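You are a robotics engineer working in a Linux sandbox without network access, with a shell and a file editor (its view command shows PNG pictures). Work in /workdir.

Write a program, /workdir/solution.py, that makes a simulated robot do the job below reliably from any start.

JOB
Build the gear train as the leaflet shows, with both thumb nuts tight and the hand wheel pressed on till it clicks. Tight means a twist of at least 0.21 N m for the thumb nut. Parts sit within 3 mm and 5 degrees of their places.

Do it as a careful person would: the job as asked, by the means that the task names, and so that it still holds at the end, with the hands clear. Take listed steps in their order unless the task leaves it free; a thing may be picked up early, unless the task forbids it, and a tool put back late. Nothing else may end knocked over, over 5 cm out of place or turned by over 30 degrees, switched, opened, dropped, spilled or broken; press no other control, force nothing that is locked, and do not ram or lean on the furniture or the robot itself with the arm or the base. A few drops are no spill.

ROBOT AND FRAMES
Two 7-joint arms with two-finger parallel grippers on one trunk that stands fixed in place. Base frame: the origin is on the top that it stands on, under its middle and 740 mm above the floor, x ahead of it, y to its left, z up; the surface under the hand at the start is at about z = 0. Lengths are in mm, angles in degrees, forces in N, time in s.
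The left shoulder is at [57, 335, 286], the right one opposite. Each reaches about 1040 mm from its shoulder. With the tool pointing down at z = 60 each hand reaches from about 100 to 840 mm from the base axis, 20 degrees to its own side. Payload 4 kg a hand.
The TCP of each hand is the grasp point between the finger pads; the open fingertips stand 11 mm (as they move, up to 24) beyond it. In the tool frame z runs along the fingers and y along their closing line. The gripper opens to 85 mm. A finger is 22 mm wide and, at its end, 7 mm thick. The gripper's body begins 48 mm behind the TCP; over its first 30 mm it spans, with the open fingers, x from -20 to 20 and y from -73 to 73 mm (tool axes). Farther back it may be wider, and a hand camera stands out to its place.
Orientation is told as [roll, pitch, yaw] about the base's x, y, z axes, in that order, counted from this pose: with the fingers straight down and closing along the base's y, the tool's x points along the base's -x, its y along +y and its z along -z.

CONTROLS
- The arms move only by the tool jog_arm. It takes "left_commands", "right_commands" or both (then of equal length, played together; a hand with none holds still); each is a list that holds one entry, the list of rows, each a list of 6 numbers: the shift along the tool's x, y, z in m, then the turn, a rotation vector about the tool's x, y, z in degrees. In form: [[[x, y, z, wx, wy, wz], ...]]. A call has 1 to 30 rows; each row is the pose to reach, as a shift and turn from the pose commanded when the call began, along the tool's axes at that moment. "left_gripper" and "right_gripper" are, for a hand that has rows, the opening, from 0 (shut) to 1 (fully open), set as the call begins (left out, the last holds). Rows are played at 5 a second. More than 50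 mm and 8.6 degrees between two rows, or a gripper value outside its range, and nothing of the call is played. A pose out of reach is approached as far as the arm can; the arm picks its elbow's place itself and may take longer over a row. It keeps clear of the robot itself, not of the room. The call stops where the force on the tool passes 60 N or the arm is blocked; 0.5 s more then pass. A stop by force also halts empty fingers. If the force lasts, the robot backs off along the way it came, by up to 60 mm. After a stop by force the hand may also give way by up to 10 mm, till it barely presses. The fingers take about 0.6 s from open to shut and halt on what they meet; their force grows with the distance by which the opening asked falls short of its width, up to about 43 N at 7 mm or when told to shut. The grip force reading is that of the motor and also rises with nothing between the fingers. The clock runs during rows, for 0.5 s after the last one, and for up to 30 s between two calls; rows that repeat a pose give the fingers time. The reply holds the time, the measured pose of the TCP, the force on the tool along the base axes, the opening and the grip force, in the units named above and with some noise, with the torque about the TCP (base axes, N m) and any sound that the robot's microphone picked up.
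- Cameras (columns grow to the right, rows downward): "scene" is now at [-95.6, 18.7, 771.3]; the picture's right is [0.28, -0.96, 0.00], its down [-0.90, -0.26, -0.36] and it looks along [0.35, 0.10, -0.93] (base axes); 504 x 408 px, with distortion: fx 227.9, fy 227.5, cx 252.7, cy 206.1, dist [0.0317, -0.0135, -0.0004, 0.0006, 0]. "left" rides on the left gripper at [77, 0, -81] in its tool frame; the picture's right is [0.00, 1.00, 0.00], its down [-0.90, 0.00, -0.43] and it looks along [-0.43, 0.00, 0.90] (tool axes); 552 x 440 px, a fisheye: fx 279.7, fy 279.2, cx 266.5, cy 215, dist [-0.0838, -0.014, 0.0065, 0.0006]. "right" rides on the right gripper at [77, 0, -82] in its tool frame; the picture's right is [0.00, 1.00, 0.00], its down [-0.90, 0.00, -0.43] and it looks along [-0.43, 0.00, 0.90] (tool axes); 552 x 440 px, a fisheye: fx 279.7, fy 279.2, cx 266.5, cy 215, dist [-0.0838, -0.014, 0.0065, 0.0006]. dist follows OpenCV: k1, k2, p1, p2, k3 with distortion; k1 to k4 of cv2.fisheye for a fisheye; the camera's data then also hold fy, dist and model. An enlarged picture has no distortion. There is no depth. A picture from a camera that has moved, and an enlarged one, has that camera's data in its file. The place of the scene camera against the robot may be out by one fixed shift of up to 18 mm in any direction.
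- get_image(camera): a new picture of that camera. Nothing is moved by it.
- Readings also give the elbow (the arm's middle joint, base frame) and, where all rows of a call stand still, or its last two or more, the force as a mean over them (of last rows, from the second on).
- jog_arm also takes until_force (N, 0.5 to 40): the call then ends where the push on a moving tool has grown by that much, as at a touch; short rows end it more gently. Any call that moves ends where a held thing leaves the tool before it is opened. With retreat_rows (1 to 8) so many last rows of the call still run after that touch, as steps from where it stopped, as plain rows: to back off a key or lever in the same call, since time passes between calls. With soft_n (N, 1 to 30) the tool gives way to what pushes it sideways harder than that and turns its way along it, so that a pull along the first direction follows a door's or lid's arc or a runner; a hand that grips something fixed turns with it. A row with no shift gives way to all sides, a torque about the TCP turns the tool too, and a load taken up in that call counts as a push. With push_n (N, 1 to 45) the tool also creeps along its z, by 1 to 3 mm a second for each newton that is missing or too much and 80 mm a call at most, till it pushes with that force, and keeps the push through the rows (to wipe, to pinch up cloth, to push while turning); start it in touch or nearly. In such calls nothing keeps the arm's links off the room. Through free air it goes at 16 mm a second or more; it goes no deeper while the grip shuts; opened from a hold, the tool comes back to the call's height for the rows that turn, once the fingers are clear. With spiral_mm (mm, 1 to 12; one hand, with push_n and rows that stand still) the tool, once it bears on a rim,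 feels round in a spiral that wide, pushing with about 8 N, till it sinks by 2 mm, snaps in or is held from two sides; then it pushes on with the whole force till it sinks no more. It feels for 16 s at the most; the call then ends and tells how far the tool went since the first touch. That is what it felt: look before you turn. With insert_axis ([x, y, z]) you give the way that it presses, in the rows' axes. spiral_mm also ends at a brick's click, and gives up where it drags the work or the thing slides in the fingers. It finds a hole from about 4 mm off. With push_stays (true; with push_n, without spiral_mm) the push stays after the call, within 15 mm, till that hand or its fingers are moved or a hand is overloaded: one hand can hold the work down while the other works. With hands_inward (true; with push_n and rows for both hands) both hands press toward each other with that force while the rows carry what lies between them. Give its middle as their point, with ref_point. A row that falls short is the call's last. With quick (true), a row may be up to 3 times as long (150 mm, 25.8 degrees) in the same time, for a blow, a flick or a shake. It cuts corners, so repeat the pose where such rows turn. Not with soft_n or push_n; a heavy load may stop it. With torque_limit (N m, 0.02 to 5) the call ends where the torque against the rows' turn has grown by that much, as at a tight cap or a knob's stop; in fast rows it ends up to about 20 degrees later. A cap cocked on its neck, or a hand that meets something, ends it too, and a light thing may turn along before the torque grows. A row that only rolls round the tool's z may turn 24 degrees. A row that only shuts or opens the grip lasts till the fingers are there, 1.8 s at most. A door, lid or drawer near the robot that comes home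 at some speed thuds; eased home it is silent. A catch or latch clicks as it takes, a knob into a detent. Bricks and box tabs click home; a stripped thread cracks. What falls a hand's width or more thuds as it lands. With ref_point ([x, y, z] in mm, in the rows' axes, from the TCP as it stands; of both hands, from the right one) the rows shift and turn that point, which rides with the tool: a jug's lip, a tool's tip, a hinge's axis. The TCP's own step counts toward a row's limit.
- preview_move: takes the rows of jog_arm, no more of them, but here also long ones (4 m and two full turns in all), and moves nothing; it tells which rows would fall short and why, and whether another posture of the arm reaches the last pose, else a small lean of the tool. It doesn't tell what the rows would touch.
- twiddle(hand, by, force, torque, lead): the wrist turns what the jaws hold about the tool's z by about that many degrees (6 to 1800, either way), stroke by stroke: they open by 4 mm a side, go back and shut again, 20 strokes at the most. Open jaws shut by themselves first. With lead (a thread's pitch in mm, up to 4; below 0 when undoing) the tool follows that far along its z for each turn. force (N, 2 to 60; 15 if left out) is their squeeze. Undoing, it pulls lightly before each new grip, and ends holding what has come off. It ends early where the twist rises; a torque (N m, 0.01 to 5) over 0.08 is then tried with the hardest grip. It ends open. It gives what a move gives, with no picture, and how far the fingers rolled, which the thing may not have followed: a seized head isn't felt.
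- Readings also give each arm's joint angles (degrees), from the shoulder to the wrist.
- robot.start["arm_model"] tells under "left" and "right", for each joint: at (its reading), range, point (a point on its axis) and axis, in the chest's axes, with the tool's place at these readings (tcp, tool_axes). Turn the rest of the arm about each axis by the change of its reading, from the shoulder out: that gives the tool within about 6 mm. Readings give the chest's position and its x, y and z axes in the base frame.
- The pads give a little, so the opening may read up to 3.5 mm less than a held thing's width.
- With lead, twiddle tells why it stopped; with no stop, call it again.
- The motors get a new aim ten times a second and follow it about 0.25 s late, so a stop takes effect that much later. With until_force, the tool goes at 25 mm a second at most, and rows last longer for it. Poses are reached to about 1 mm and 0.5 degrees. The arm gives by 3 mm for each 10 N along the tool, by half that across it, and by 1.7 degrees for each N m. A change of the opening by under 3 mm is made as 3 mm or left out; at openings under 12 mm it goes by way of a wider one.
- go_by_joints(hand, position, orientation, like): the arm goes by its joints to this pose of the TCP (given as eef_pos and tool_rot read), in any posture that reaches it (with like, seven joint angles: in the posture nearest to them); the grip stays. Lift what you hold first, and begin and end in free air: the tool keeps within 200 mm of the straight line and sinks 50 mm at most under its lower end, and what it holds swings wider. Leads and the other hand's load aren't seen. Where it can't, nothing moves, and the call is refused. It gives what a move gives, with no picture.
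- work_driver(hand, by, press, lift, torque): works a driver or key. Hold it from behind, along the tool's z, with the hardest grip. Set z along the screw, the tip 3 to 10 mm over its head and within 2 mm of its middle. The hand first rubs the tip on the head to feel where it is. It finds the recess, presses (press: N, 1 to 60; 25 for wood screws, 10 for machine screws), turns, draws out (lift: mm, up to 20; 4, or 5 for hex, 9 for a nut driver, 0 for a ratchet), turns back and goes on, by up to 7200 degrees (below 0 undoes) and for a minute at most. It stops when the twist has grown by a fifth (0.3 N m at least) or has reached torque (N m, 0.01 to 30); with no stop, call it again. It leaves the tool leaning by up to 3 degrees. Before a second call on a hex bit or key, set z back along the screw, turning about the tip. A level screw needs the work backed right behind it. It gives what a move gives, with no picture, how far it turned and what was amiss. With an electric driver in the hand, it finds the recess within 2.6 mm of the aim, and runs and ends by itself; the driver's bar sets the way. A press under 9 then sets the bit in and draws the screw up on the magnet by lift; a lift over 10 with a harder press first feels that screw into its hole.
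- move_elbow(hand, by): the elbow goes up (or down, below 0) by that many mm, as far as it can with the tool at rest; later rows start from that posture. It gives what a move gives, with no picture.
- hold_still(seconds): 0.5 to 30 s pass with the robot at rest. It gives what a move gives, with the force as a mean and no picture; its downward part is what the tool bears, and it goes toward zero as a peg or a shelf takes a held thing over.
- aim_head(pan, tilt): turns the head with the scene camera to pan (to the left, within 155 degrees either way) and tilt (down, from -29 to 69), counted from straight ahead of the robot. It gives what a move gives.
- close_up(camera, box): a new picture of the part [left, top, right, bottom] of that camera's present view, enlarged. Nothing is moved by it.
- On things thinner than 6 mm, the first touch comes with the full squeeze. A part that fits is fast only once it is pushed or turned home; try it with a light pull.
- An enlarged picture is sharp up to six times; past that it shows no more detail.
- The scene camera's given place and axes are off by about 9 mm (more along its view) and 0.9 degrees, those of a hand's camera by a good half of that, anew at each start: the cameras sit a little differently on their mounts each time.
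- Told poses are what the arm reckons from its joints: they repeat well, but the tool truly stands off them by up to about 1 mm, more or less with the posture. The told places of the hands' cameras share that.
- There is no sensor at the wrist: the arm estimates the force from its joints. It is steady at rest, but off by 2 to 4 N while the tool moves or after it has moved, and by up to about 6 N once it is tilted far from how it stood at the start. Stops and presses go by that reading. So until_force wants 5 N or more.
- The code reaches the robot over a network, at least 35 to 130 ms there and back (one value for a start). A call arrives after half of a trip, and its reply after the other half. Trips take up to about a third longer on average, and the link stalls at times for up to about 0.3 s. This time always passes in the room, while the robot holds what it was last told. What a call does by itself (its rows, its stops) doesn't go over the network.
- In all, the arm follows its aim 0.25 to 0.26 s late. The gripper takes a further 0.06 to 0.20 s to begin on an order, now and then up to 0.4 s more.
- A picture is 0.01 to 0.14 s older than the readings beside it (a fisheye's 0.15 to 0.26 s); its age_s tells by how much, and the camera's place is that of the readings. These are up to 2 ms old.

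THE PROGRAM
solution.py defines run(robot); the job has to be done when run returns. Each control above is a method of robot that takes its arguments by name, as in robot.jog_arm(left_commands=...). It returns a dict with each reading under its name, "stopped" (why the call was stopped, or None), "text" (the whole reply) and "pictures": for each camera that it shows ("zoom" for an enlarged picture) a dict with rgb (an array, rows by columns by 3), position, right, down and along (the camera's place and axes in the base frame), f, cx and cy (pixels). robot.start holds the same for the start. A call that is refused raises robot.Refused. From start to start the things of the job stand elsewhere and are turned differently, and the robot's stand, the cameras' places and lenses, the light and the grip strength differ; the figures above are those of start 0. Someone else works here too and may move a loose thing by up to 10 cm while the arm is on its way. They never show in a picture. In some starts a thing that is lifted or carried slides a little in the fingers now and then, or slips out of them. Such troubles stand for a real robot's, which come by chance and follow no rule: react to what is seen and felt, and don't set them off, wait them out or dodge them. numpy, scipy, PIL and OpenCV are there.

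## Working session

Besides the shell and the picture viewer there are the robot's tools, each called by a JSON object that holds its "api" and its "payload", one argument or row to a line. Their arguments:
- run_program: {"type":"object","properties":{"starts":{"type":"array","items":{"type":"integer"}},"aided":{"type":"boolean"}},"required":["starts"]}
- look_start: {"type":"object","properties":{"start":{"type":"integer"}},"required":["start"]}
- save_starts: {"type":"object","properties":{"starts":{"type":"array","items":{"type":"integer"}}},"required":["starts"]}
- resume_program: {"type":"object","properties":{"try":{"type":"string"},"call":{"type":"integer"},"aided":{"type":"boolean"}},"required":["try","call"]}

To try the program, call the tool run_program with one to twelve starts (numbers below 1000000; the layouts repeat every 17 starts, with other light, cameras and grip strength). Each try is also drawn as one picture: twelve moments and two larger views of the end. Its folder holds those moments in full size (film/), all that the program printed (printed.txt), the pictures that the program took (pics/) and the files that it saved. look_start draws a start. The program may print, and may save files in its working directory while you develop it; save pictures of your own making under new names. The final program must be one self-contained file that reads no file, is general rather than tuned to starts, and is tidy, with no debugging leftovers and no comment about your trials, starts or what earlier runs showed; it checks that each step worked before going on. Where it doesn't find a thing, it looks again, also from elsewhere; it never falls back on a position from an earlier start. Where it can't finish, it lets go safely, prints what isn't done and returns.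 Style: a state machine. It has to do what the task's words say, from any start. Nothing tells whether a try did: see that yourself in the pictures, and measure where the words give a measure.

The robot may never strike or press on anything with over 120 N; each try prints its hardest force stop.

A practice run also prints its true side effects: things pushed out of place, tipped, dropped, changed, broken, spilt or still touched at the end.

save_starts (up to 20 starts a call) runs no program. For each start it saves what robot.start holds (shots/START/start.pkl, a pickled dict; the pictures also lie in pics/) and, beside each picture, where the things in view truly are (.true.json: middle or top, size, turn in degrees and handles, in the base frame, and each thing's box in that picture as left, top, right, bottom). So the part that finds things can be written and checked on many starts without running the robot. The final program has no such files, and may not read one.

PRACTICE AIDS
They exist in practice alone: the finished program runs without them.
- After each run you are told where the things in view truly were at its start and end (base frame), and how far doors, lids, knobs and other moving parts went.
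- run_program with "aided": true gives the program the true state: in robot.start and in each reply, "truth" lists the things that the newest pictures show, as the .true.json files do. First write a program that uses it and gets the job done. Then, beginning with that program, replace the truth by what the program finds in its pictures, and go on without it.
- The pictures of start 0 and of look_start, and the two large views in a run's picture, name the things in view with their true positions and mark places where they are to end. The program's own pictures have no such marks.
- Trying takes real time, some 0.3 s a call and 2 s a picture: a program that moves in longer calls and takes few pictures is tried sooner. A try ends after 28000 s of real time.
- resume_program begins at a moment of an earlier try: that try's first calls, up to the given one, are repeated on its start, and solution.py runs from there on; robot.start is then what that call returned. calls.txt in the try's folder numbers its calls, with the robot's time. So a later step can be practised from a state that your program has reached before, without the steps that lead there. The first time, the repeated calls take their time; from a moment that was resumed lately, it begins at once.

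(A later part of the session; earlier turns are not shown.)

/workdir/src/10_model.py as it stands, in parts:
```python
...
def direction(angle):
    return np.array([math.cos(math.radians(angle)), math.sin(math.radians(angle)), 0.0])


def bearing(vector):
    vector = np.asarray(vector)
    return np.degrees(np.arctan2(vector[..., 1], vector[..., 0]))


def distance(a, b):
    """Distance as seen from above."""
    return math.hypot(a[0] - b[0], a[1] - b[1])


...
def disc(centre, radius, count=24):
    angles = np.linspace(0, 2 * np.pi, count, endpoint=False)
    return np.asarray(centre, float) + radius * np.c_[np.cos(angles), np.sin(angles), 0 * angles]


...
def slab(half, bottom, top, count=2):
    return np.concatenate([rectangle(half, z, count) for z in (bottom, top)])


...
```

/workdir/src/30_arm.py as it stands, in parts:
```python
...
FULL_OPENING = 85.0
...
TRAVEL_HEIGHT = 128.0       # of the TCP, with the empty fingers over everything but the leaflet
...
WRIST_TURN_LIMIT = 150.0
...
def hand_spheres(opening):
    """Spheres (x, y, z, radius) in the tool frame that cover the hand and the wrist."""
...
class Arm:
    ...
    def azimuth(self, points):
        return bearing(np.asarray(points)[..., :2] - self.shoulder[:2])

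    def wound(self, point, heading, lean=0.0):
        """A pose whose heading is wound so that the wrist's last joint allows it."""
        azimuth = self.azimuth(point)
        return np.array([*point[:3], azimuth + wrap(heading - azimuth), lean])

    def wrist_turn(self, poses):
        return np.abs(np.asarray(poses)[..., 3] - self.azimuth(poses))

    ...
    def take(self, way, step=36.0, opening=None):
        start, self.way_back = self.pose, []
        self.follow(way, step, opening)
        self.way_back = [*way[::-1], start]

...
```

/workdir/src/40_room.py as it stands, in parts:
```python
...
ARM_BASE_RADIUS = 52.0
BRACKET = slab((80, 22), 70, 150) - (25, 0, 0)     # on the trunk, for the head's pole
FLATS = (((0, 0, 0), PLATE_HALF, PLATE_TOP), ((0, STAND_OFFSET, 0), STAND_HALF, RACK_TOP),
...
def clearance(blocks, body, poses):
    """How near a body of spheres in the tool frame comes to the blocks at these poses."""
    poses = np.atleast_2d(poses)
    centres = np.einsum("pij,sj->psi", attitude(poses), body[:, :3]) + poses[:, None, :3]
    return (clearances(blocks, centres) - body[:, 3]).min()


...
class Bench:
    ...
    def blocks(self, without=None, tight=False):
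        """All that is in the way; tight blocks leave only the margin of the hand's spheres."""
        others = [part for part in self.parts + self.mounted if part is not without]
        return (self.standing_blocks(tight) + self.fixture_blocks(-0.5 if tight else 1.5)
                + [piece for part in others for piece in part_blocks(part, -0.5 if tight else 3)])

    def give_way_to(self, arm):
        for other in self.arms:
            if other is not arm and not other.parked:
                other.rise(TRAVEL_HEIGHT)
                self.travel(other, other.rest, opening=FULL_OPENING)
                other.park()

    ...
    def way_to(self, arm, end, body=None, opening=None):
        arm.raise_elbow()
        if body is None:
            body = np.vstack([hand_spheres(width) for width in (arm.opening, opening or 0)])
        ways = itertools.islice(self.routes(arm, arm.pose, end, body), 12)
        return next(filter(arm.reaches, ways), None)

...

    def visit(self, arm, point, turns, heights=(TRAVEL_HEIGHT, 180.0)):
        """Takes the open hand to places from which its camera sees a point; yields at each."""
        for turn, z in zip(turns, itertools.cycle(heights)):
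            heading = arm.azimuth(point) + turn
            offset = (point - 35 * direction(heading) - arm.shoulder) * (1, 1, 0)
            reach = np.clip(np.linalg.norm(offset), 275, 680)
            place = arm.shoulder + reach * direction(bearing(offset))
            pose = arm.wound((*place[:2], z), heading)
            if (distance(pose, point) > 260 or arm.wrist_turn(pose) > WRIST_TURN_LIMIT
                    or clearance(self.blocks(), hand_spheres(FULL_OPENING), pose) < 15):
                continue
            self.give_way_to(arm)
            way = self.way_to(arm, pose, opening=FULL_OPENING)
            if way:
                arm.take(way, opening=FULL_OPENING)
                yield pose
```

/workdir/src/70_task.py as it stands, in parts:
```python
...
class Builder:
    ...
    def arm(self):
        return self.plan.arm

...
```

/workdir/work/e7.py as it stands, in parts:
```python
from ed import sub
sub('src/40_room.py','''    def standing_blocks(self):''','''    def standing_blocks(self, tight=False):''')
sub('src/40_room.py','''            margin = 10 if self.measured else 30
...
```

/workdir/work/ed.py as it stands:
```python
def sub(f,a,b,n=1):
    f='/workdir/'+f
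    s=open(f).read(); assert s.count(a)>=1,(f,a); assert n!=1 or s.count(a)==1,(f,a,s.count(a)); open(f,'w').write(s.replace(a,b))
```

```bash
cd /workdir; cp -r src work/src_ctx7; cat work/fake.py work/lib.py work/ed.py work/t_c1.py work/t_all.py work/d.sh; cat dev/log.py dev/states.py; ls; ls runs | tail -30
```

```text
from lib import *
import time
class FArm:
    def __init__(s,side): s.side=side; s.sign=1 if side=='left' else -1; s.mount=np.zeros(6); s.plate=None; s.shoulder=np.array([57,335*s.sign,286.]); s.e=None
    def reading(s,n): return s.e['read'][f'{s.side}_{n}']
    position=Arm.position; axes=Arm.axes; opening=Arm.opening
    def picture(s,points): return s.e['pic']
class FLink:
    def __init__(s,L):
        s.L=L; s.queue=[]
        class R: pass
        s.robot=R(); s.robot.start={'pictures':{c:[e for e in L if e['cam']==c and e['tag'] in('survey','cal')][0]['pic'] for c in('scene','left','right')}}
    def __call__(s,control,**k):
        if control=='get_image': return {'pictures':{'scene':s.L[0]['pic']}}
        if control=='close_up': return {'pictures':{'zoom':s.queue.pop(0)['pic']}}
def setup(r,cache=True):
    L=load(r); arms=[FArm('left'),FArm('right')]; b=Bench(arms); link=FLink(L); ey=Eyes(link,b)
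    tag=lambda t:[e for e in L if e['tag']==t]
    f=f'/workdir/work/cache_{r}.pkl'
    def hs(e):
        a=arms[e['cam']=='right']; a.e=e; return ey.hand_sight(a,None)
    if cache and os.path.exists(f):
        arms[0].mount,arms[0].plate,arms[1].mount,arms[1].plate,ey.mount,b.plate,b.leaflet=pickle.load(open(f,'rb')); ey.whole=View(L[0]['pic'],ey.mount)
        return L,b,ey,link,hs
    link.queue=tag('plate')+tag('leaflet'); ey.survey(0); b.first=(b.plate.copy(),b.leaflet.copy())
    for a in arms: ey.calibrate(a,[hs(e) for e in tag('cal') if e['cam']==a.side])
    link.queue=tag('plate')+tag('leaflet'); ey.anchor((arms[0].plate+arms[1].plate)/2)
    pickle.dump((arms[0].mount,arms[0].plate,arms[1].mount,arms[1].plate,ey.mount,b.plate,b.leaflet),open(f,'wb'))
    return L,b,ey,link,hs
def compare(parts,truth):
    out=[]; T=tparts(truth); used=set()
    for t in T:
        c=[p for p in parts if p.kind is t.kind and distance(p.foot,t.foot)<30]
        if not c: out.append('MISS '+t.kind.name+str(t.foot)); continue
        p=min(c,key=lambda p:distance(p.foot,t.foot)); used.add(id(p))
        out.append(f"{t.kind.name[:3] if t.kind is not PINION else 'pin'} {distance(p.foot,t.foot):.0f}/{p.quality*100:.0f}"+(f'T{p.tilt:.0f}' if p.tilt>1 else ''))
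    out+=[f'FALSE {p.kind.name}{p.foot.round(0)} {p.quality:.2f} T{p.tilt:.0f}' for p in parts if id(p) not in used]
    return ' '.join(out)
def crop(s,own,kind,centre,parts=(),half=45,size=200):
    p=s.project(centre); k=size/(2*half*s.scale(centre))
    M=np.array([[k,0,size/2-k*p[0]],[0,k,size/2-k*p[1]]]); W=lambda im,fl=cv2.INTER_CUBIC:cv2.warpAffine(im,M,(size,size),flags=fl)
    im=W(s.rgb[...,::-1].copy()); lk=W(np.float32(own.likeness(kind.colours)),cv2.INTER_LINEAR); hid=W(np.uint8(own.hidden),cv2.INTER_NEAREST)>0
    im[hid]=im[hid]*.6+np.array([90,0,90])
    cv2.drawContours(im,cv2.findContours(np.uint8(lk>0),cv2.RETR_LIST,cv2.CHAIN_APPROX_NONE)[0],-1,(255,255,0),1)
    for part,c in parts:
        for so in part.solids: cv2.polylines(im,[cv2.convexHull(np.int32(np.round(s.project(so)@M[:,:2].T+M[:,2])))],True,c,1)
    return im
def replay(L,i):
    e=L[i]; s=e['snap']; P=lambda t:Part(KINDS[t[0]],*t[1:])
    arms=[FArm('left'),FArm('right')]; b=Bench(arms,s['plate'],s['leaflet'],[P(t) for t in s['parts']],[P(t) for t in s['mounted']],measured=True)
    for a,(m,p) in zip(arms,s['arms']): a.mount,a.plate,a.e,a.hand_length=m,p,e,309.5
    ey=Eyes.__new__(Eyes); ey.bench=b; ey.mount=s['mount']; ey.woods=dict(s['woods'])
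    if e['cam']=='scene': sight=ey.sight('scene',e['pic'],ey.mount).without([x for a in arms for x in a.solids])
    else: sight=ey.hand_sight(arms[e['cam']=='right'],None)
    return b,ey,sight
for _n in 'solids pose azimuth wound wrist_turn in_range swing'.split(): setattr(FArm,_n,Arm.__dict__[_n])
import glob,pickle,sys,os
src=''.join(open(f).read() for f in sorted(glob.glob('/workdir/src/*.py')))
exec(compile(src,'solution_src','exec'))
sys.path.insert(0,'/workdir/work')
from mont import montage
np.set_printoptions(precision=2,suppress=True,linewidth=200)
KINDS={k.name:k for k in (RED,YELLOW,GREEN,SPACER,PINION,PILLAR,BRIDGE,NUT,WHEEL)}
def load(r):
    L=pickle.load(open(sorted(glob.glob(f'/workdir/runs/*_start{r}/log.pkl'))[-1] if isinstance(r,int) else f'/workdir/runs/{r}/log.pkl','rb'))
    for e in L:
        if e['pic']['rgb'].ndim<3: e['pic']['rgb']=cv2.imdecode(e['pic']['rgb'],1)[...,::-1].copy()
    return L
FULL=[54,57,61,62,64,66]; PART=[20,22,27,28]; SURV=[68,69,70,72,73,75,76,77,80,82,84]
def tparts(truth): return [Part(KINDS[t['name']],np.array([*t['centre'][:2],t['foot_top_z'][0]]),t['yaw'] if t['name']=='bearing bridge' else 0) for t in truth or [] if t['name'] in KINDS and t['tilt']<3]
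def tplate(L):
    t=[t for e in L[:8] for t in e['truth'] if t['name']=='bearing bridge'][0]
    return np.array([*(np.array([*t['centre'][:2],0])-85*direction(t['yaw']+90)),t['yaw']])
def tleaf(L):
    t=([t for e in L for t in e['truth'] or [] if t['name']=='leaflet']+[None])[0]
    if t is None: return np.full(4,np.nan)
    return np.array([*(np.array([*t['centre'][:2],0])-93.5*direction(t['yaw']+90)),t['yaw']])
def sub(f,a,b,n=1):
    f='/workdir/'+f
    s=open(f).read(); assert s.count(a)>=1,(f,a); assert n!=1 or s.count(a)==1,(f,a,s.count(a)); open(f,'w').write(s.replace(a,b))
from fake import *
ims=[];labs=[]
for r,kind,c,step in ((158,YELLOW,(111,8,20),(0,1)),(164,SPACER,(400,30,5),(2,))):
    L=load(r); c=np.array(c,float); n=0
    for i,e in enumerate(L):
        if e['step'] in step and e['state'] in('take_stock','examine','approach'):
            b,ey,s=replay(L,i); p=Part(kind,c*(1,1,0))
            if s.share_seen(p.solids)<.3: continue
            old=[q for q in b.loose(kind) if distance(q.middle,c)<30]
            own=ey.focus(s,kind,but=old[0] if old else None); u=refined([own],p)
            ims.append(crop(s,own,kind,c,[(u,(0,255,0))],45 if kind is YELLOW else 25,220)); labs.append(f"{i} {e['state'][:4]} {u.quality:.2f} s{own.share_seen(p.solids):.2f}"); n+=1
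            if n>=(7 if kind is YELLOW else 14): break
montage(ims,'/workdir/work/m.png',7,1,labs)
# replay take_stock groups and approach pictures of logged runs; report misses/false ones
from fake import *
import itertools as it, glob
from multiprocessing import Pool
def one(r):
    L=load(r); out=[]
    if 'snap' not in L[0]: return []
    for st,g in it.groupby(range(len(L)),key=lambda i:L[i]['state']):
        g=list(g)
        if st=='take_stock':
            b,ey,s=replay(L,g[0]); ey.update([replay(L,i)[2] for i in g[:6]])
            T=[t for t in {(t['name'],tuple(t['centre'])):t for i in g for t in L[i]['truth'] or []}.values() if t['name'] in KINDS and KINDS[t['name']] in b.wanted() and not any(distance(m.foot,t['centre'])<6 for m in b.mounted)]
            for t in T:
                if not any(distance(p.place((0,0,p.kind.height/2)),t['centre'])<14 for p in b.loose(KINDS[t['name']])): out.append(f"{r} {g[0]} MISS {t['name']} {t['centre']} {t['tilt']}")
            for p in b.parts:
                if not any(t['name']==p.kind.name and distance(p.place((0,0,p.kind.height/2)),t['centre'])<14 for e in L for t in e['truth'] or []): out.append(f"{r} {g[0]} FALSE {p.kind.name} {p.foot.round()} {p.tilt:.0f} q{p.quality:.2f}")
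    return out
if __name__=='__main__':
    runs=[f.split('/')[-2] for pat in sys.argv[1:] for f in sorted(glob.glob(f'/workdir/runs/{pat}*/log.pkl'))]
    with Pool(4) as p:
        for o in p.imap(one,runs):
            for l in o: print(l)
#!/bin/bash
# d.sh RUN PATTERN before after [nth] [width]
f=/workdir/runs/$1/detail.txt; n=$(grep -n "$2" $f | sed -n "${5:-1}p" | cut -d: -f1)
sed -n "$((n-$3)),$((n+$4))p" $f | grep -v "${X:-preview\|move_elbow\|parked}" | sed "s/{'[a-z]*_gripper': [0-9.]*}//; s/  */ /g; s/the force on the tool changed.*commanded p/TOUCH/" | cut -c1-${6:-180}

# ======== dev logging
import pickle, time as _time
np.set_printoptions(precision=1,suppress=True,linewidth=200)
LOG=[]; DET=open('detail.txt','w'); CUR={}
def det(*a): print(*a,file=DET); DET.flush()
_call=Link.__call__
CAP=1500
def _snap(b):
    P=lambda p:(p.kind.name,p.foot.copy(),p.yaw,p.tilt,p.quality,p.checked)
    return dict(parts=[P(p) for p in b.bench.parts],mounted=[P(p) for p in b.bench.mounted],part=b.part and P(b.part),plate=b.bench.plate,leaflet=b.bench.leaflet,arms=[(a.mount.copy(),a.plate) for a in b.arms],mount=b.eyes.mount.copy(),woods=dict(b.eyes.woods))
def _logged(self,control,**k):
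    CUR['all']=CUR.get('all',0)+1
    if CUR['all']>CAP or _time.process_time()>900: raise RuntimeError('dev cap')
    r=_call(self,control,**k); b=CUR.get('b')
    st=CUR.get('state','')
    if control=='preview_move':
        if 'fall short' in r['text']: det('     preview',r['text'][:170])
        return r
    if control in('close_up','get_image'):
        for n,p in r['pictures'].items():
            LOG.append(dict(state=st,tag=st,cam=k['camera'],pic=dict(p,rgb=cv2.imencode('.jpg',p['rgb'][...,::-1],[cv2.IMWRITE_JPEG_QUALITY,98,cv2.IMWRITE_JPEG_SAMPLING_FACTOR,cv2.IMWRITE_JPEG_SAMPLING_FACTOR_444])[1]),snap=_snap(b),truth=r.get('truth'),read={a:v for a,v in self.readings.items() if a not in('pictures','truth','text')},step=len(STEPS)-len(b.steps),grip=b.grip and dict(width=b.grip.hold.width,foot=b.grip.foot.copy(),lean=b.grip.lean,sense=b.grip.sense),kind=b.part.kind.name if b.part else None))
        CUR['n']=CUR.get('n',0)+1; det('   pic',len(LOG)-1,k['camera'])
        return r
    CUR['n']=CUR.get('n',0)+1
    side='left' if 'left_commands' in k else 'right' if 'right_commands' in k else k.get('hand')
    if control in('move_elbow','go_by_joints'): det('  ',control,np.array(r[side+'_joint angles']),r['stopped'] or '')
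    elif side:
        arm=[a for a in b.arms if a.side==side][0]; s=''
        if b.part is not None and r.get('truth'):
            c=[t for t in r['truth'] if t['name']==b.part.kind.name]
            if c:
                t=min(c,key=lambda t:np.linalg.norm(np.array(t['centre'])-arm.position)); v=arm.axes.T@(np.array(t['centre'])-arm.position)
                s=f"| {t['centre']} rel {v} tilt {t['tilt']} z {t['foot_top_z']}"
                if b.grip is not None and st in('carry','grasp','set_down','seat','align') and arm.opening<b.part.kind.width+4:
                    if CUR.get('g') is not b.grip: CUR['g']=b.grip; CUR['v']=v
                    if np.linalg.norm(v-CUR['v'])>2: s+=' !!SLIDE'; print('SLIDE',b.part.kind.name,st,v-CUR['v'],t['tilt']); CUR['v']=v
        ex=[x[:90] for x in r['text'].split('\n') if not x.startswith(('left_','right_','chest','head pan','time')) and 'allow' not in x and 'stopped in' not in x]
        opts={a:v for a,v in k.items() if 'commands' not in a and a!='hand'}
        det(f"  {CUR['n']} {r['time']} {side[0]} {arm.pose} w{arm.opening}/{r[side+'_grasp_force']:.0f} F{np.array(r[side+'_wrist_force'])}",opts or '',(r['stopped'] or '')[-150:-60] if control=='jog_arm' and 'commanded' in (r['stopped'] or '') else r['stopped'] or '',ex or '',s)
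    return r
Link.__call__=_logged
def _wrap(name):
    f=getattr(Builder,name)
    def g(self):
        CUR['b']=self; CUR['state']=name; det(name.upper(),self.steps[0].kind.name if self.steps else '', 'cpu',round(_time.process_time()))
        try: r=f(self)
        except Setback as e: det('SETBACK',e); raise
        if name in('approach','examine','search','take_stock','inspect'):
            ps=self.bench.parts if name=='take_stock' else self.candidates() if self.steps and name!='inspect' else []
            T=[t for t in (LOG[-1]['truth'] or [])]
            for p in ps:
                c=sorted([t for t in T if t['name']==p.kind.name],key=lambda t:distance(t['centre'],p.foot))[:1]
                det('   part',p.kind.name,p.foot,f'yaw {p.yaw:.0f} tilt {p.tilt:.0f} q {p.quality:.2f}','checked'*p.checked,*[f"| err {p.place((0,0,p.kind.height/2))-t['centre']} tilt {t['tilt']}" for t in c])
            if name in('examine','search'): print(name[0].upper(),end=' ')
        if name=='choose_grasp':
            p=self.plan; det('  plan',p.arm.side,self.part.foot,np.array(list(vars(p.hold).values())),round(p.goal_heading),p.spot)
            if self.part.fallen or p.hold.room<16: print(('R' if p.hold.rights(self.part) else 'M')+'t'*(p.hold.room<16),end=' ')
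        return r
    setattr(Builder,name,g)
for _n in STATES: 
    if hasattr(Builder,_n): _wrap(_n)
_run=run
def run(robot):
    try: _run(robot)
    finally:
        pickle.dump(LOG,open('log.pkl','wb')); det('END cpu',_time.process_time()); print('calls',CUR.get('n'),'cpu',round(_time.process_time()))
_park=Arm.park
def _p(self):
    _park(self); det('   parked',self.side,np.array(self.reading('joint angles')))
Arm.park=_p
STATES='survey calibrate take_stock find search examine choose_grasp approach grasp carry set_down align seat tighten press inspect recover put_aside finish'.split()
dev
mk.sh
pics
runs
shots
solution.py
src
start0
work
022_start133
022_start135
023_start136
023_start137
023_start138
023_start139
023_start143
023_start146
023_start147
023_start149
024_start136
024_start137
024_start138
024_start139
024_start146
024_start147
025_start150
025_start151
025_start152
025_start154
026_start155
026_start156
026_start157
026_start158
026_start159
026_start160
026_start161
026_start162
026_start163
026_start164
```

```bash
cd /workdir/work; python3 t_c1.py; ./d.sh 026_start158 "EXAMINE yellow" 22 8 1 200; cat show.py
```

```text
 70 124.2 r [225.2 258.9 123. 74.9 0.2] w30.8/0 F[-0.1 0.2 1.3] | [225.0, 259.0, 20.0] rel [ -0.3 -0.2 103. ] tilt 0 z [0.0, 40.0]
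 71 127.5 r [225.4 258.4 75.4 74.9 0.1] w30.8/0 F[-0.1 0.3 0.8] {'until_force': 9.0} | [225.0, 259.0, 20.0] rel [ 0.4 -0.5 55.4] tilt 0 z [0.0, 40.0]
 pic 22 right
 part red gear [225.1 258.3 -0. ] yaw -0 tilt 0 q 0.94 | err [ 0.1 -0.7 -0. ] tilt 0
GRASP red gear cpu 7
 74 130.0 r [225.4 258.4 75.6 74.4 0.1] w30.8/0 F[-0.4 0.4 0.6] | [225.0, 259.0, 20.0] rel [ 0.4 -0.5 55.6] tilt 0 z [0.0, 40.0]
 75 132.8 r [225.3 257.9 38.2 74.4 0.1] w30.8/0 F[0.6 0. 0.8] {'until_force': 9.0} | [225.0, 259.0, 20.0] rel [ 0.9 -0.6 18.2] tilt 0 z [0.0, 40.0]
 76 134.4 r [225.3 257.9 38.4 74.4 0.1] w14.0/42 F[0.6 0. 1.2] | [225.0, 259.0, 20.0] rel [ 0.9 -0.6 18.4] tilt 0 z [0.0, 40.0]
 77 136.3 r [225.3 258.3 136.3 74.4 0.1] w14.0/41 F[-1.6 0.4 0.9] | [225.0, 259.0, 118.0] rel [ 0.6 -0.5 18.3] tilt 0 z [98.0, 138.0]
CARRY red gear cpu 7
 78 139.8 r [263. -85.8 137.1 134.5 -0.3] w14.0/42 F[-0.7 0. 1.3] | [262.0, -85.0, 119.0] rel [ 1.4 -0.1 18.1] tilt 1 z [99.0, 139.0]
ALIGN red gear cpu 7
 79 140.8 r [262.4 -85.5 109.2 134.9 0.4] w14.0/42 F[-0.1 0.3 0.6] | [262.0, -84.0, 91.0] rel [ 1.2 0.7 18.2] tilt 0 z [71.0, 111.0]
 80 141.9 r [263.3 -85.5 108. 134.4 0. ] w14.0/42 F[-0.2 0.7 0.9] | [263.0, -85.0, 90.0] rel [ 0.6 0.1 18. ] tilt 0 z [70.0, 110.0]
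SEAT red gear cpu 7
 81 143.4 r [263.2 -85.5 100.1 134.4 0. ] w14.0/42 F[-0.8 -0.8 0.8] {'until_force': 9.0} row 4 (right hand): TOUCH | [263.0, -85.0, 82.0] rel [ 0.5 0.2 18.1] tilt 0 z [62.0, 102.0]
 82 153.6 r [263.3 -86.2 50. 135.1 0.5] w14.0/42 F[-1. -1.9 0.7] {'push_n': 10, 'spiral_mm': 3} stopped in row 5 (right hand): it sank and bears again, or is hel ['the right tool went since the first 
 83 155.2 r [263.3 -86.2 50. 135. 0.5] w28.8/0 F[-0.7 -1.7 0.3] | [263.0, -85.0, 32.0] rel [ 0.9 0.7 18. ] tilt 0 z [12.0, 52.0]
 84 156.6 r [263.5 -86. 128.5 135. 0.5] w28.8/0 F[-0.5 0.3 1.6] | [263.0, -85.0, 32.0] rel [ 0.2 0.5 96.5] tilt 0 z [12.0, 52.0]
INSPECT red gear cpu 7
 pic 23 right
FIND yellow gear cpu 7
EXAMINE yellow gear cpu 7
 part yellow gear [101. 9.3 31.9] yaw 1 tilt 131 q 0.96 checked | err [ 5.1 1.5 -1.2] tilt 0
FIND yellow gear cpu 8
CHOOSE_GRASP yellow gear cpu 8
 plan right [101. 9.3 31.9] [180.6 56. 14. 50.5 16. 0. 0. ] 95 [ 130.8 -122.8 0. ]
APPROACH yellow gear cpu 8
 87 161.5 r [122.6 9.7 127.9 180.7 56.1] w66.8/0 F[-1.2 -0.4 0.6] | [111.0, 8.0, 20.0] rel [-83.1 -1.6 69.8] tilt 0 z [0.0, 40.0]
 pic 24 right
 90 164.1 r [122.1 6.9 123.2 176.7 56.1] w66.8/0 F[-2.2 -0.3 0.8] | [111.0, 8.0, 20.0] rel [-79.4 0.6 66.8] tilt 0 z [0.0, 40.0]
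import sys; sys.path.insert(0,'/workdir/work')
from lib import *
def show(run,idx,cols=3,scale=1.0,out='/workdir/work/m.png'):
    L=load(int(run) if run.isdigit() else run)
    montage([L[i]['pic']['rgb'][...,::-1].copy() for i in idx],out,cols,scale,[f"{i} {L[i]['tag']} {L[i]['kind']}" for i in idx])
if __name__=='__main__':
    show(sys.argv[1],[int(x) for x in sys.argv[4:]],int(sys.argv[2]),float(sys.argv[3]))
```

View /workdir/work/m.png

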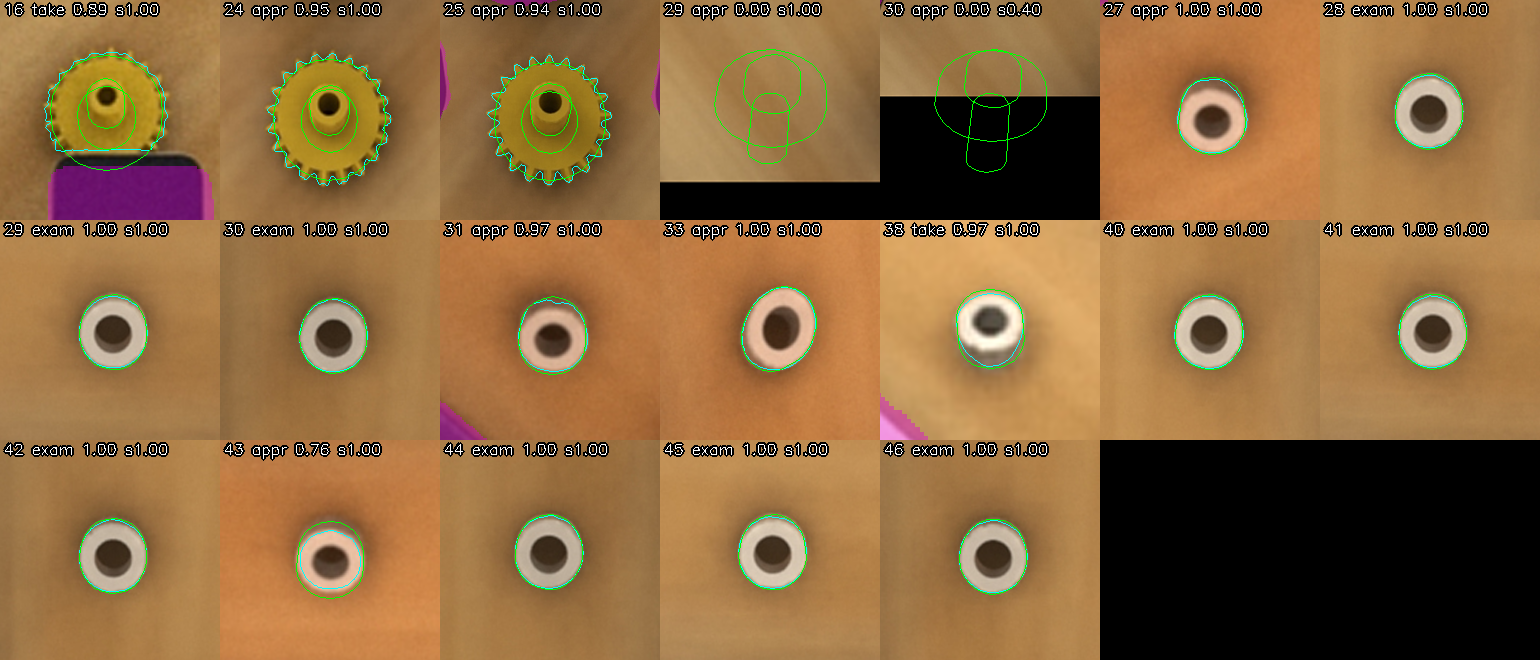

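```bash
cd /workdir/work; cat > p1.py <<'E'
from ed import sub
sub('src/40_room.py',"BRACKET = slab((80, 22), 70, 150) - (25, 0, 0) ","BRACKET = slab((84, 25), 70, 150) - (22, 0, 0) ")
sub('src/40_room.py','''    def visit(self, arm, point, turns, heights=(TRAVEL_HEIGHT, 180.0)):
        """Takes the open hand to places from which its camera sees a point; yields at each."""
        for turn, z in zip(turns, itertools.cycle(heights)):
            heading = arm.azimuth(point) + turn
            offset = (point - 35 * direction(heading) - arm.shoulder) * (1, 1, 0)
            reach = np.clip(np.linalg.norm(offset), 275, 680)
            place = arm.shoulder + reach * direction(bearing(offset))
            pose = arm.wound((*place[:2], z), heading)
            if (distance(pose, point) > 260 or arm.wrist_turn(pose) > WRIST_TURN_LIMIT
                    or clearance(self.blocks(), hand_spheres(FULL_OPENING), pose) < 15):
                continue
            self.give_way_to(arm)
            way = self.way_to(arm, pose, opening=FULL_OPENING)
            if way:
                arm.take(way, opening=FULL_OPENING)
                yield pose
''','''    def standpoints(self, arm, point, heading, z):
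        """Clear poses of the open hand from which its camera sees a point, the nearest first."""
        ideal = point - 35 * direction(heading)
        for place in (ideal, *disc(ideal, 45, 8), *disc(ideal, 90, 8)):
            reach = np.clip(distance(place, arm.shoulder), 275, 680)
            place = arm.shoulder + reach * direction(arm.azimuth(place))
            pose = arm.wound((*place[:2], z), heading)
            if (distance(pose, point) < 260 and arm.wrist_turn(pose) < WRIST_TURN_LIMIT
                    and clearance(self.blocks(), hand_spheres(FULL_OPENING), pose) > 15):
                yield pose

    def visit(self, arm, point, turns, heights=(TRAVEL_HEIGHT, 180.0)):
        """Takes the hand to one such pose for each turn of it, if it can; yields at each."""
        for turn, z in zip(turns, itertools.cycle(heights)):
            poses = self.standpoints(arm, point, arm.azimuth(point) + turn, z)
            for pose in itertools.islice(poses, 2):
                self.give_way_to(arm)
                way = self.way_to(arm, pose, opening=FULL_OPENING)
                if way:
                    arm.take(way, opening=FULL_OPENING)
                    yield pose
                    break
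''')
E
python3 p1.py; ./d.sh 026_start162 "SETBACK" 25 14 2 220; grep -n "SETBACK" ../runs/026_start162/detail.txt | head -5
```

```text
 part short spacer [286.5 233.5 7.5] yaw 127 tilt 90 q 1.00 checked | err [0.5 0.5 0.5] tilt 90
FIND short spacer cpu 11
CHOOSE_GRASP short spacer cpu 11
 plan right [286.5 233.5 7.5] [126.7 -28. 5. 15.8 16. 0. 0. ] 5 [337.6 243.2 0. ]
APPROACH short spacer cpu 11
 145 250.8 r [279.3 243.9 128.4 126.8 -28.2] w32.0/0 F[ 2.7 -0.6 1. ] | [283.0, 237.0, 7.0] rel [ 50.5 -1.5 110.6] tilt 90 z [-3.0, 17.0]
 pic 38 right
 148 253.2 r [278.4 244.3 122.9 126.3 -27.8] w32.0/0 F[ 3.1 -0.6 1.9] | [283.0, 237.0, 7.0] rel [ 46.4 -0.1 106.5] tilt 90 z [-3.0, 17.0]
 149 256.5 r [278.6 244.1 71.7 126.3 -27.8] w32.0/0 F[0.5 0. 1.4] {'until_force': 9.0} | [283.0, 237.0, 7.0] rel [22.8 -0.4 61.1] tilt 90 z [-3.0, 17.0]
 pic 39 right
 part short spacer [286.7 233.4 7.5] yaw 126 tilt 90 q 1.00 checked | err [0.8 0.4 0.5] tilt 90
GRASP short spacer cpu 11
 152 258.7 r [279.5 243.9 71.4 125.7 -28.2] w32.0/0 F[0.2 0.4 0.6] | [283.0, 237.0, 7.0] rel [23.7 -1.3 60.4] tilt 90 z [-3.0, 17.0]
 153 261.7 r [279. 244.2 28.4 125.7 -28.1] w32.0/0 F[-1.1 -1. 0.8] {'until_force': 9.0} | [283.0, 237.0, 7.0] rel [ 2.9 -1. 22.7] tilt 90 z [-3.0, 17.0]
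 154 263.4 r [279. 244.2 28.4 125.7 -28.1] w14.0/43 F[-0.8 -1.1 0.9] | [283.0, 237.0, 7.0] rel [ 2.9 -1. 22.7] tilt 90 z [-3.0, 17.0]
 155 265.2 r [278.9 243.2 126.5 125.7 -28.1] w14.0/43 F[0.2 1.5 0.7] | [283.0, 237.0, 105.0] rel [ 3.6 -0.3 22.5] tilt 90 z [96.0, 115.0]
CARRY short spacer cpu 11
 156 272.1 r [316.9 241.7 111.9 5.4 59.3] w14.0/43 F[-1.3 -1.7 1.9] | [336.0, 244.0, 102.0] rel [ 1.3 -0.4 21.6] tilt 178 z [97.0, 108.0] !!SLIDE
SET_DOWN short spacer cpu 11
 157 273.0 r [317.1 241.6 112.2 5.4 59.3] w14.0/42 F[-1.2 -1.5 2. ] | [337.0, 244.0, 103.0] rel [ 2.3 -0.5 21.9] tilt 178 z [97.0, 108.0]
 158 278.4 r [317.6 242.2 22.2 5.3 59.4] w14.0/43 F[-0.8 -0.6 3.6] {'until_force': 9.0} | [337.0, 244.0, 13.0] rel [ 2. 0. 21.5] tilt 178 z [7.0, 18.0]
 159 279.9 r [317.2 242.6 21.8 5.4 59.4] w29.6/0 F[-1. 1.3 3.4] | [321.0, 240.0, 7.0] rel [-10.9 3. 10.6] tilt 90 z [-3.0, 17.0]
 160 281.1 r [317.4 241.9 102.7 5.5 59.3] w30.0/0 F[-2.1 -0.6 -0.1] ['right hand out of reach, approached as far as the arm can: row 3 (row 3: the arm would mee'] | [321.0, 240.0, 7.0] rel [-80.6 1.8 51.8] tilt 90 z [-3.
 161 281.9 r [317.4 242. 102.2 5.5 59.4] w30.0/0 F[-2.2 -0.9 0.2] ['right hand out of reach, approached as far as the arm can: row 1 (row 1: the arm would mee'] | [321.0, 240.0, 7.0] rel [-80.2 1.9 51.4] tilt 90 z [-3.0,
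SETBACK the right arm fell short
RECOVER short spacer cpu 11
 162 282.6 r [317.4 241.9 103.1 5.5 59.4] w30.0/0 F[-2.6 -1.1 0.2] ['right hand out of reach, approached as far as the arm can: row 1 (row 1: the arm would mee'] | [321.0, 240.0, 7.0] rel [-81. 1.8 51.9] tilt 90 z [-3.0,
 163 283.4 r [317.4 242. 103.1 5.5 59.4] w30.0/0 F[-2.7 -1.2 0.4] ['right hand out of reach, approached as far as the arm can: row 1 (row 1: the arm would mee'] | [321.0, 240.0, 7.0] rel [-81. 1.9 51.8] tilt 90 z [-3.0, 
SETBACK the right arm fell short
RECOVER short spacer cpu 11
 164 284.1 r [317.4 241.9 103.1 5.5 59.4] w30.0/0 F[-2.5 -1.1 0.2] ['right hand out of reach, approached as far as the arm can: row 1 (row 1: the arm would mee'] | [321.0, 240.0, 7.0] rel [-81. 1.8 51.9] tilt 90 z [-3.0,
 165 284.9 r [317.4 242. 103.1 5.5 59.4] w30.0/0 F[-2.7 -1.3 0.1] ['right hand out of reach, approached as far as the arm can: row 1 (row 1: the arm would mee'] | [321.0, 240.0, 7.0] rel [-81. 1.9 51.8] tilt 90 z [-3.0, 
SETBACK the right arm fell short
RECOVER short spacer cpu 11
 166 285.6 r [317.4 241.9 103.1 5.5 59.4] w30.0/0 F[-2.7 -1. 0.2] ['right hand out of reach, approached as far as the arm can: row 1 (row 1: the arm would mee'] | [321.0, 240.0, 7.0] rel [-81. 1.8 51.9] tilt 90 z [-3.0, 
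 167 286.4 r [317.4 242. 103.1 5.5 59.4] w30.0/0 F[-2.6 -1.1 0.2] ['right hand out of reach, approached as far as the arm can: row 1 (row 1: the arm would mee'] | [321.0, 240.0, 7.0] rel [-81. 1.9 51.8] tilt 90 z [-3.0, 
SETBACK the right arm fell short
RECOVER short spacer cpu 11
 168 287.1 r [317.4 241.9 103.1 5.5 59.4] w30.0/0 F[-2.6 -1.2 0.3] ['right hand out of reach, approached as far as the arm can: row 1 (row 1: the arm would mee'] | [321.0, 240.0, 7.0] rel [-81. 1.8 51.9] tilt 90 z [-3.0,
145:SETBACK the right arm was stopped in row 4 (right hand): the held thing left the tool
205:SETBACK the right arm fell short
209:SETBACK the right arm fell short
213:SETBACK the right arm fell short
217:SETBACK the right arm fell short
```

```bash
cd /workdir/work; X=zzz ./d.sh 026_start162 "SETBACK" 4 3 2 600;  ./d.sh 026_start164 "^PRESS" 8 16 1 220
```

```text
 158 278.4 r [317.6 242.2 22.2 5.3 59.4] w14.0/43 F[-0.8 -0.6 3.6] {'until_force': 9.0} | [337.0, 244.0, 13.0] rel [ 2. 0. 21.5] tilt 178 z [7.0, 18.0]
 159 279.9 r [317.2 242.6 21.8 5.4 59.4] w29.6/0 F[-1. 1.3 3.4] | [321.0, 240.0, 7.0] rel [-10.9 3. 10.6] tilt 90 z [-3.0, 17.0]
 160 281.1 r [317.4 241.9 102.7 5.5 59.3] w30.0/0 F[-2.1 -0.6 -0.1] ['right hand out of reach, approached as far as the arm can: row 3 (row 3: the arm would mee'] | [321.0, 240.0, 7.0] rel [-80.6 1.8 51.8] tilt 90 z [-3.0, 17.0]
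 161 281.9 r [317.4 242. 102.2 5.5 59.4] w30.0/0 F[-2.2 -0.9 0.2] ['right hand out of reach, approached as far as the arm can: row 1 (row 1: the arm would mee'] | [321.0, 240.0, 7.0] rel [-80.2 1.9 51.4] tilt 90 z [-3.0, 17.0]
SETBACK the right arm fell short
RECOVER short spacer cpu 11
 162 282.6 r [317.4 241.9 103.1 5.5 59.4] w30.0/0 F[-2.6 -1.1 0.2] ['right hand out of reach, approached as far as the arm can: row 1 (row 1: the arm would mee'] | [321.0, 240.0, 7.0] rel [-81. 1.8 51.9] tilt 90 z [-3.0, 17.0]
 163 283.4 r [317.4 242. 103.1 5.5 59.4] w30.0/0 F[-2.7 -1.2 0.4] ['right hand out of reach, approached as far as the arm can: row 1 (row 1: the arm would mee'] | [321.0, 240.0, 7.0] rel [-81. 1.9 51.8] tilt 90 z [-3.0, 17.0]
 397 1151.0 r [263.5 85.8 127. 44.8 0. ] w34.8/42 F[-0.5 -0.9 1.1] | [264.0, 87.0, 109.0] rel [ 1.2 -0.5 18. ] tilt 0 z [98.0, 120.0]
ALIGN hand wheel cpu 21
 398 1152.0 r [262.1 85.7 111.9 44.9 0. ] w34.8/43 F[-0.7 -0.8 1.1] | [263.0, 87.0, 94.0] rel [ 1.6 -0.3 17.9] tilt 0 z [83.0, 105.0]
SEAT hand wheel cpu 21
 399 1153.5 r [262.3 86.5 104.5 44.9 0. ] w34.8/43 F[-0.2 -0.6 2.8] {'until_force': 9.0} row 5 (right hand): TOUCH | [263.0, 87.0, 87.0] rel [ 0.8 0.1 17.5] tilt 0 z [75.0, 98.0]
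 400 1157.3 r [261.6 86.1 96.2 45. -0.3] w34.8/43 F[-0.7 0.1 2.5] {'push_n': 10, 'spiral_mm': 3} stopped in row 5 (right hand): it sank and bears again, or is hel ['the right tool went since the first touch: [-0.7, -0.5,
 401 1159.1 r [261.6 86.1 96.2 45. -0.3] w49.3/0 F[-0.7 0.2 1.8] | [263.0, 86.0, 78.0] rel [ 1. 1. 18.2] tilt 0 z [67.0, 89.0]
 402 1160.0 r [261.6 85.6 128.1 44.9 -0.2] w49.3/0 F[-0.4 0.4 0.9] | [263.0, 86.0, 78.0] rel [ 1.4 0.4 50.1] tilt 0 z [67.0, 89.0]
PRESS hand wheel cpu 21
 403 1161.8 r [261.5 85.7 127.8 45. -0.3] w0.0/34 F[-0.5 0.5 1. ] | [263.0, 86.0, 78.0] rel [ 1.5 0.6 49.8] tilt 0 z [67.0, 89.0]
 404 1162.8 r [262.4 86.1 123.1 45. -0. ] w0.0/34 F[0.9 0.4 2.1] | [263.0, 86.0, 78.0] rel [ 0.4 0.6 45.1] tilt 0 z [67.0, 89.0]
 405 1164.4 r [262.5 86.8 112.9 45. 0.1] w0.0/33 F[-0.4 -1.5 9.5] {'until_force': 9.0} | [263.0, 86.0, 78.0] rel [-0.3 1. 34.9] tilt 0 z [67.0, 89.0]
 406 1168.0 r [262.2 87.8 111.3 45. -0. ] w0.0/33 F[-2.9 -8.6 43.8] {'push_n': 45.0} ['heard: snap'] | [262.0, 87.0, 77.0] rel [-0.7 0.5 34.3] tilt 2 z [65.0, 89.0]
 407 1169.3 r [262.2 86.2 112.7 45. 0.1] w0.0/34 F[ 1. -1.7 0.6] | [263.0, 85.0, 77.0] rel [-0.3 1.5 35.7] tilt 0 z [66.0, 88.0]
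 408 1170.3 r [262.1 86.1 138.8 45. 0.1] w0.0/34 F[ 0.2 -1.3 2. ] | [263.0, 85.0, 77.0] rel [-0.2 1.5 61.8] tilt 0 z [66.0, 88.0]
 409 1172.1 r [262.1 86.1 138.6 45. 0.1] w51.7/0 F[ 0. -1.2 2. ] | [263.0, 85.0, 77.0] rel [-0.2 1.5 61.6] tilt 0 z [66.0, 88.0]
INSPECT hand wheel cpu 21
 pic 73 right
SETBACK it is not home
RECOVER hand wheel cpu 21
TAKE_STOCK hand wheel cpu 21
 412 1177.7 r [262.1 86.1 320.2 -80. -0.1] w85.1/0 F[ 1.6 -0.7 0.6] | [263.0, 85.0, 77.0] rel [ 1.7 -0.3 243.2] tilt 0 z [66.0, 88.0]
 413 1181.7 r [ 472.8 -352.8 319.5 -79.9 -0.2] w85.1/0 F[1. 0.8 1. ] | [263.0, 85.0, 77.0] rel [-467. 129.8 244.1] tilt 0 z [66.0, 88.0]
 414 1185.7 r [ 123.9 -693.1 322.6 -80.3 0.3] w85.1/0 F[1.2 0.4 2.6] | [263.0, 85.0, 77.0] rel [-744.8 -268.6 241.2] tilt 0 z [66.0, 88.0]
```

```bash
cd /workdir/runs; for f in 02[2-6]*/detail.txt; do grep -A3 "^SET_DOWN short spacer" $f | grep -v "^--" | awk -v f=$f 'NR%4==3||NR%4==0{print f, $0}' | sed "s/{.*}//; s/  */ /g; s/row.*TOUCH//; s/F\[[^]]*\]//; s/rel \[[^]]*\]//; s/.detail.txt//" | cut -c1-200; done; grep -h "would mee" 02[2-6]*/detail.txt | grep preview | sed 's/.*would/would/' | cut -c1-60 | sort | uniq -c | sort -rn | head
```

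```text
022_start124 239 434.5 l [ 134.4 -131. 25.7 -64.6 -39.9] w13.6  | [129.0, -120.0, 11.0]  tilt 50 z [0.0, 22.0] !!SLIDE
022_start124 240 436.4 l [ 134.6 -131.2 25.2 -64.6 -39.9] w29.7  | [133.0, -130.0, 5.0]  tilt 0 z [0.0, 10.0]
022_start125 218 405.7 l [205.9 -4.3 25.9 -5.5 -40.2] w13.7  | [192.0, -3.0, 10.0]  tilt 34 z [0.0, 19.0] !!SLIDE
022_start125 219 407.5 l [206.3 -4.5 25.4 -5.5 -40.1] w29.6  | [196.0, -3.0, 5.0]  tilt 0 z [0.0, 10.0]
022_start127 203 359.1 l [509.2 187.6 25.9 4.8 -38.3] w14.0  | [490.0, 186.0, 12.0]  tilt 0 z [7.0, 17.0]
022_start127 204 360.9 l [509.2 187.6 25.8 4.8 -38.3] w29.9  | [490.0, 182.0, 5.0]  tilt 0 z [0.0, 10.0]
022_start135 210 365.0 l [262. 322.3 27.2 5.1 -10.3] w13.9  row 26 (left hand): the force on the tool changed by as much as was asked; the commanded p | [259.0, 322.0, 5.0]  tilt 0 z [0.0, 10.0]
022_start135 211 366.6 l [262. 322.3 27.1 5.1 -10.3] w28.7  | [259.0, 322.0, 5.0]  tilt 0 z [0.0, 10.0]
023_start139 181 338.7 r [ 99.7 142.4 27.7 150.2 -29.7] w14.4  | [105.0, 140.0, 5.0]  tilt 0 z [0.0, 10.0]
023_start139 182 340.8 r [ 99.7 142.4 27.7 150.3 -29.7] w29.3  | [105.0, 140.0, 5.0]  tilt 0 z [0.0, 10.0]
024_start139 219 404.7 r [105.6 142.4 27.3 89.9 -10. ] w16.4/39  | [106.0, 142.0, 7.0]  tilt 90 z [-3.0, 17.0]
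024_start139 220 406.7 r [105.6 142.4 27.3 89.9 -10. ] w29.3/0  | [106.0, 142.0, 7.0]  tilt 90 z [-3.0, 17.0]
024_start139 246 455.7 r [111.4 122.4 25. 109.9 45.9] w13.6/38  | [104.0, 141.0, 13.0]  tilt 180 z [8.0, 18.0]
024_start139 247 457.6 r [110.5 121.7 24.4 109.9 45.9] w30.0/0  | [102.0, 140.0, 5.0]  tilt 180 z [0.0, 10.0]
026_start156 184 322.3 r [ 99.2 143.4 28. 150.2 -29.9] w14.3/46  | [104.0, 141.0, 5.0]  tilt 0 z [0.0, 10.0]
026_start156 185 324.3 r [ 99.1 143.4 28. 150.2 -29.9] w29.1/0  | [104.0, 141.0, 5.0]  tilt 0 z [0.0, 10.0]
026_start162 158 278.4 r [317.6 242.2 22.2 5.3 59.4] w14.0/43  | [337.0, 244.0, 13.0]  tilt 178 z [7.0, 18.0]
026_start162 159 279.9 r [317.2 242.6 21.8 5.4 59.4] w29.6/0  | [321.0, 240.0, 7.0]  tilt 90 z [-3.0, 17.0]
     15 would meet the robot's body; short by 7.0 mm and 13.0 degree
     12 would meet the robot's body; short by 0.0 mm and 8.0 degrees
     10 would meet the robot's body; short by 5.0 mm and 8.0 degrees
     10 would meet the robot's body; short by 15.0 mm and 27.0 degre
      6 would meet the robot's body; short by 9.0 mm and 12.0 degree
      6 would meet the robot's body; short by 3.0 mm and 7.0 degrees
      6 would meet the robot's body; short by 0.0 mm and 23.0 degree
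      5 would meet the robot's body; short by 8.0 mm and 14.0 degree
      5 would meet the robot's body; short by 2.0 mm and 4.0 degrees
      5 would meet the robot's body; short by 19.0 mm and 33.0 degre
```

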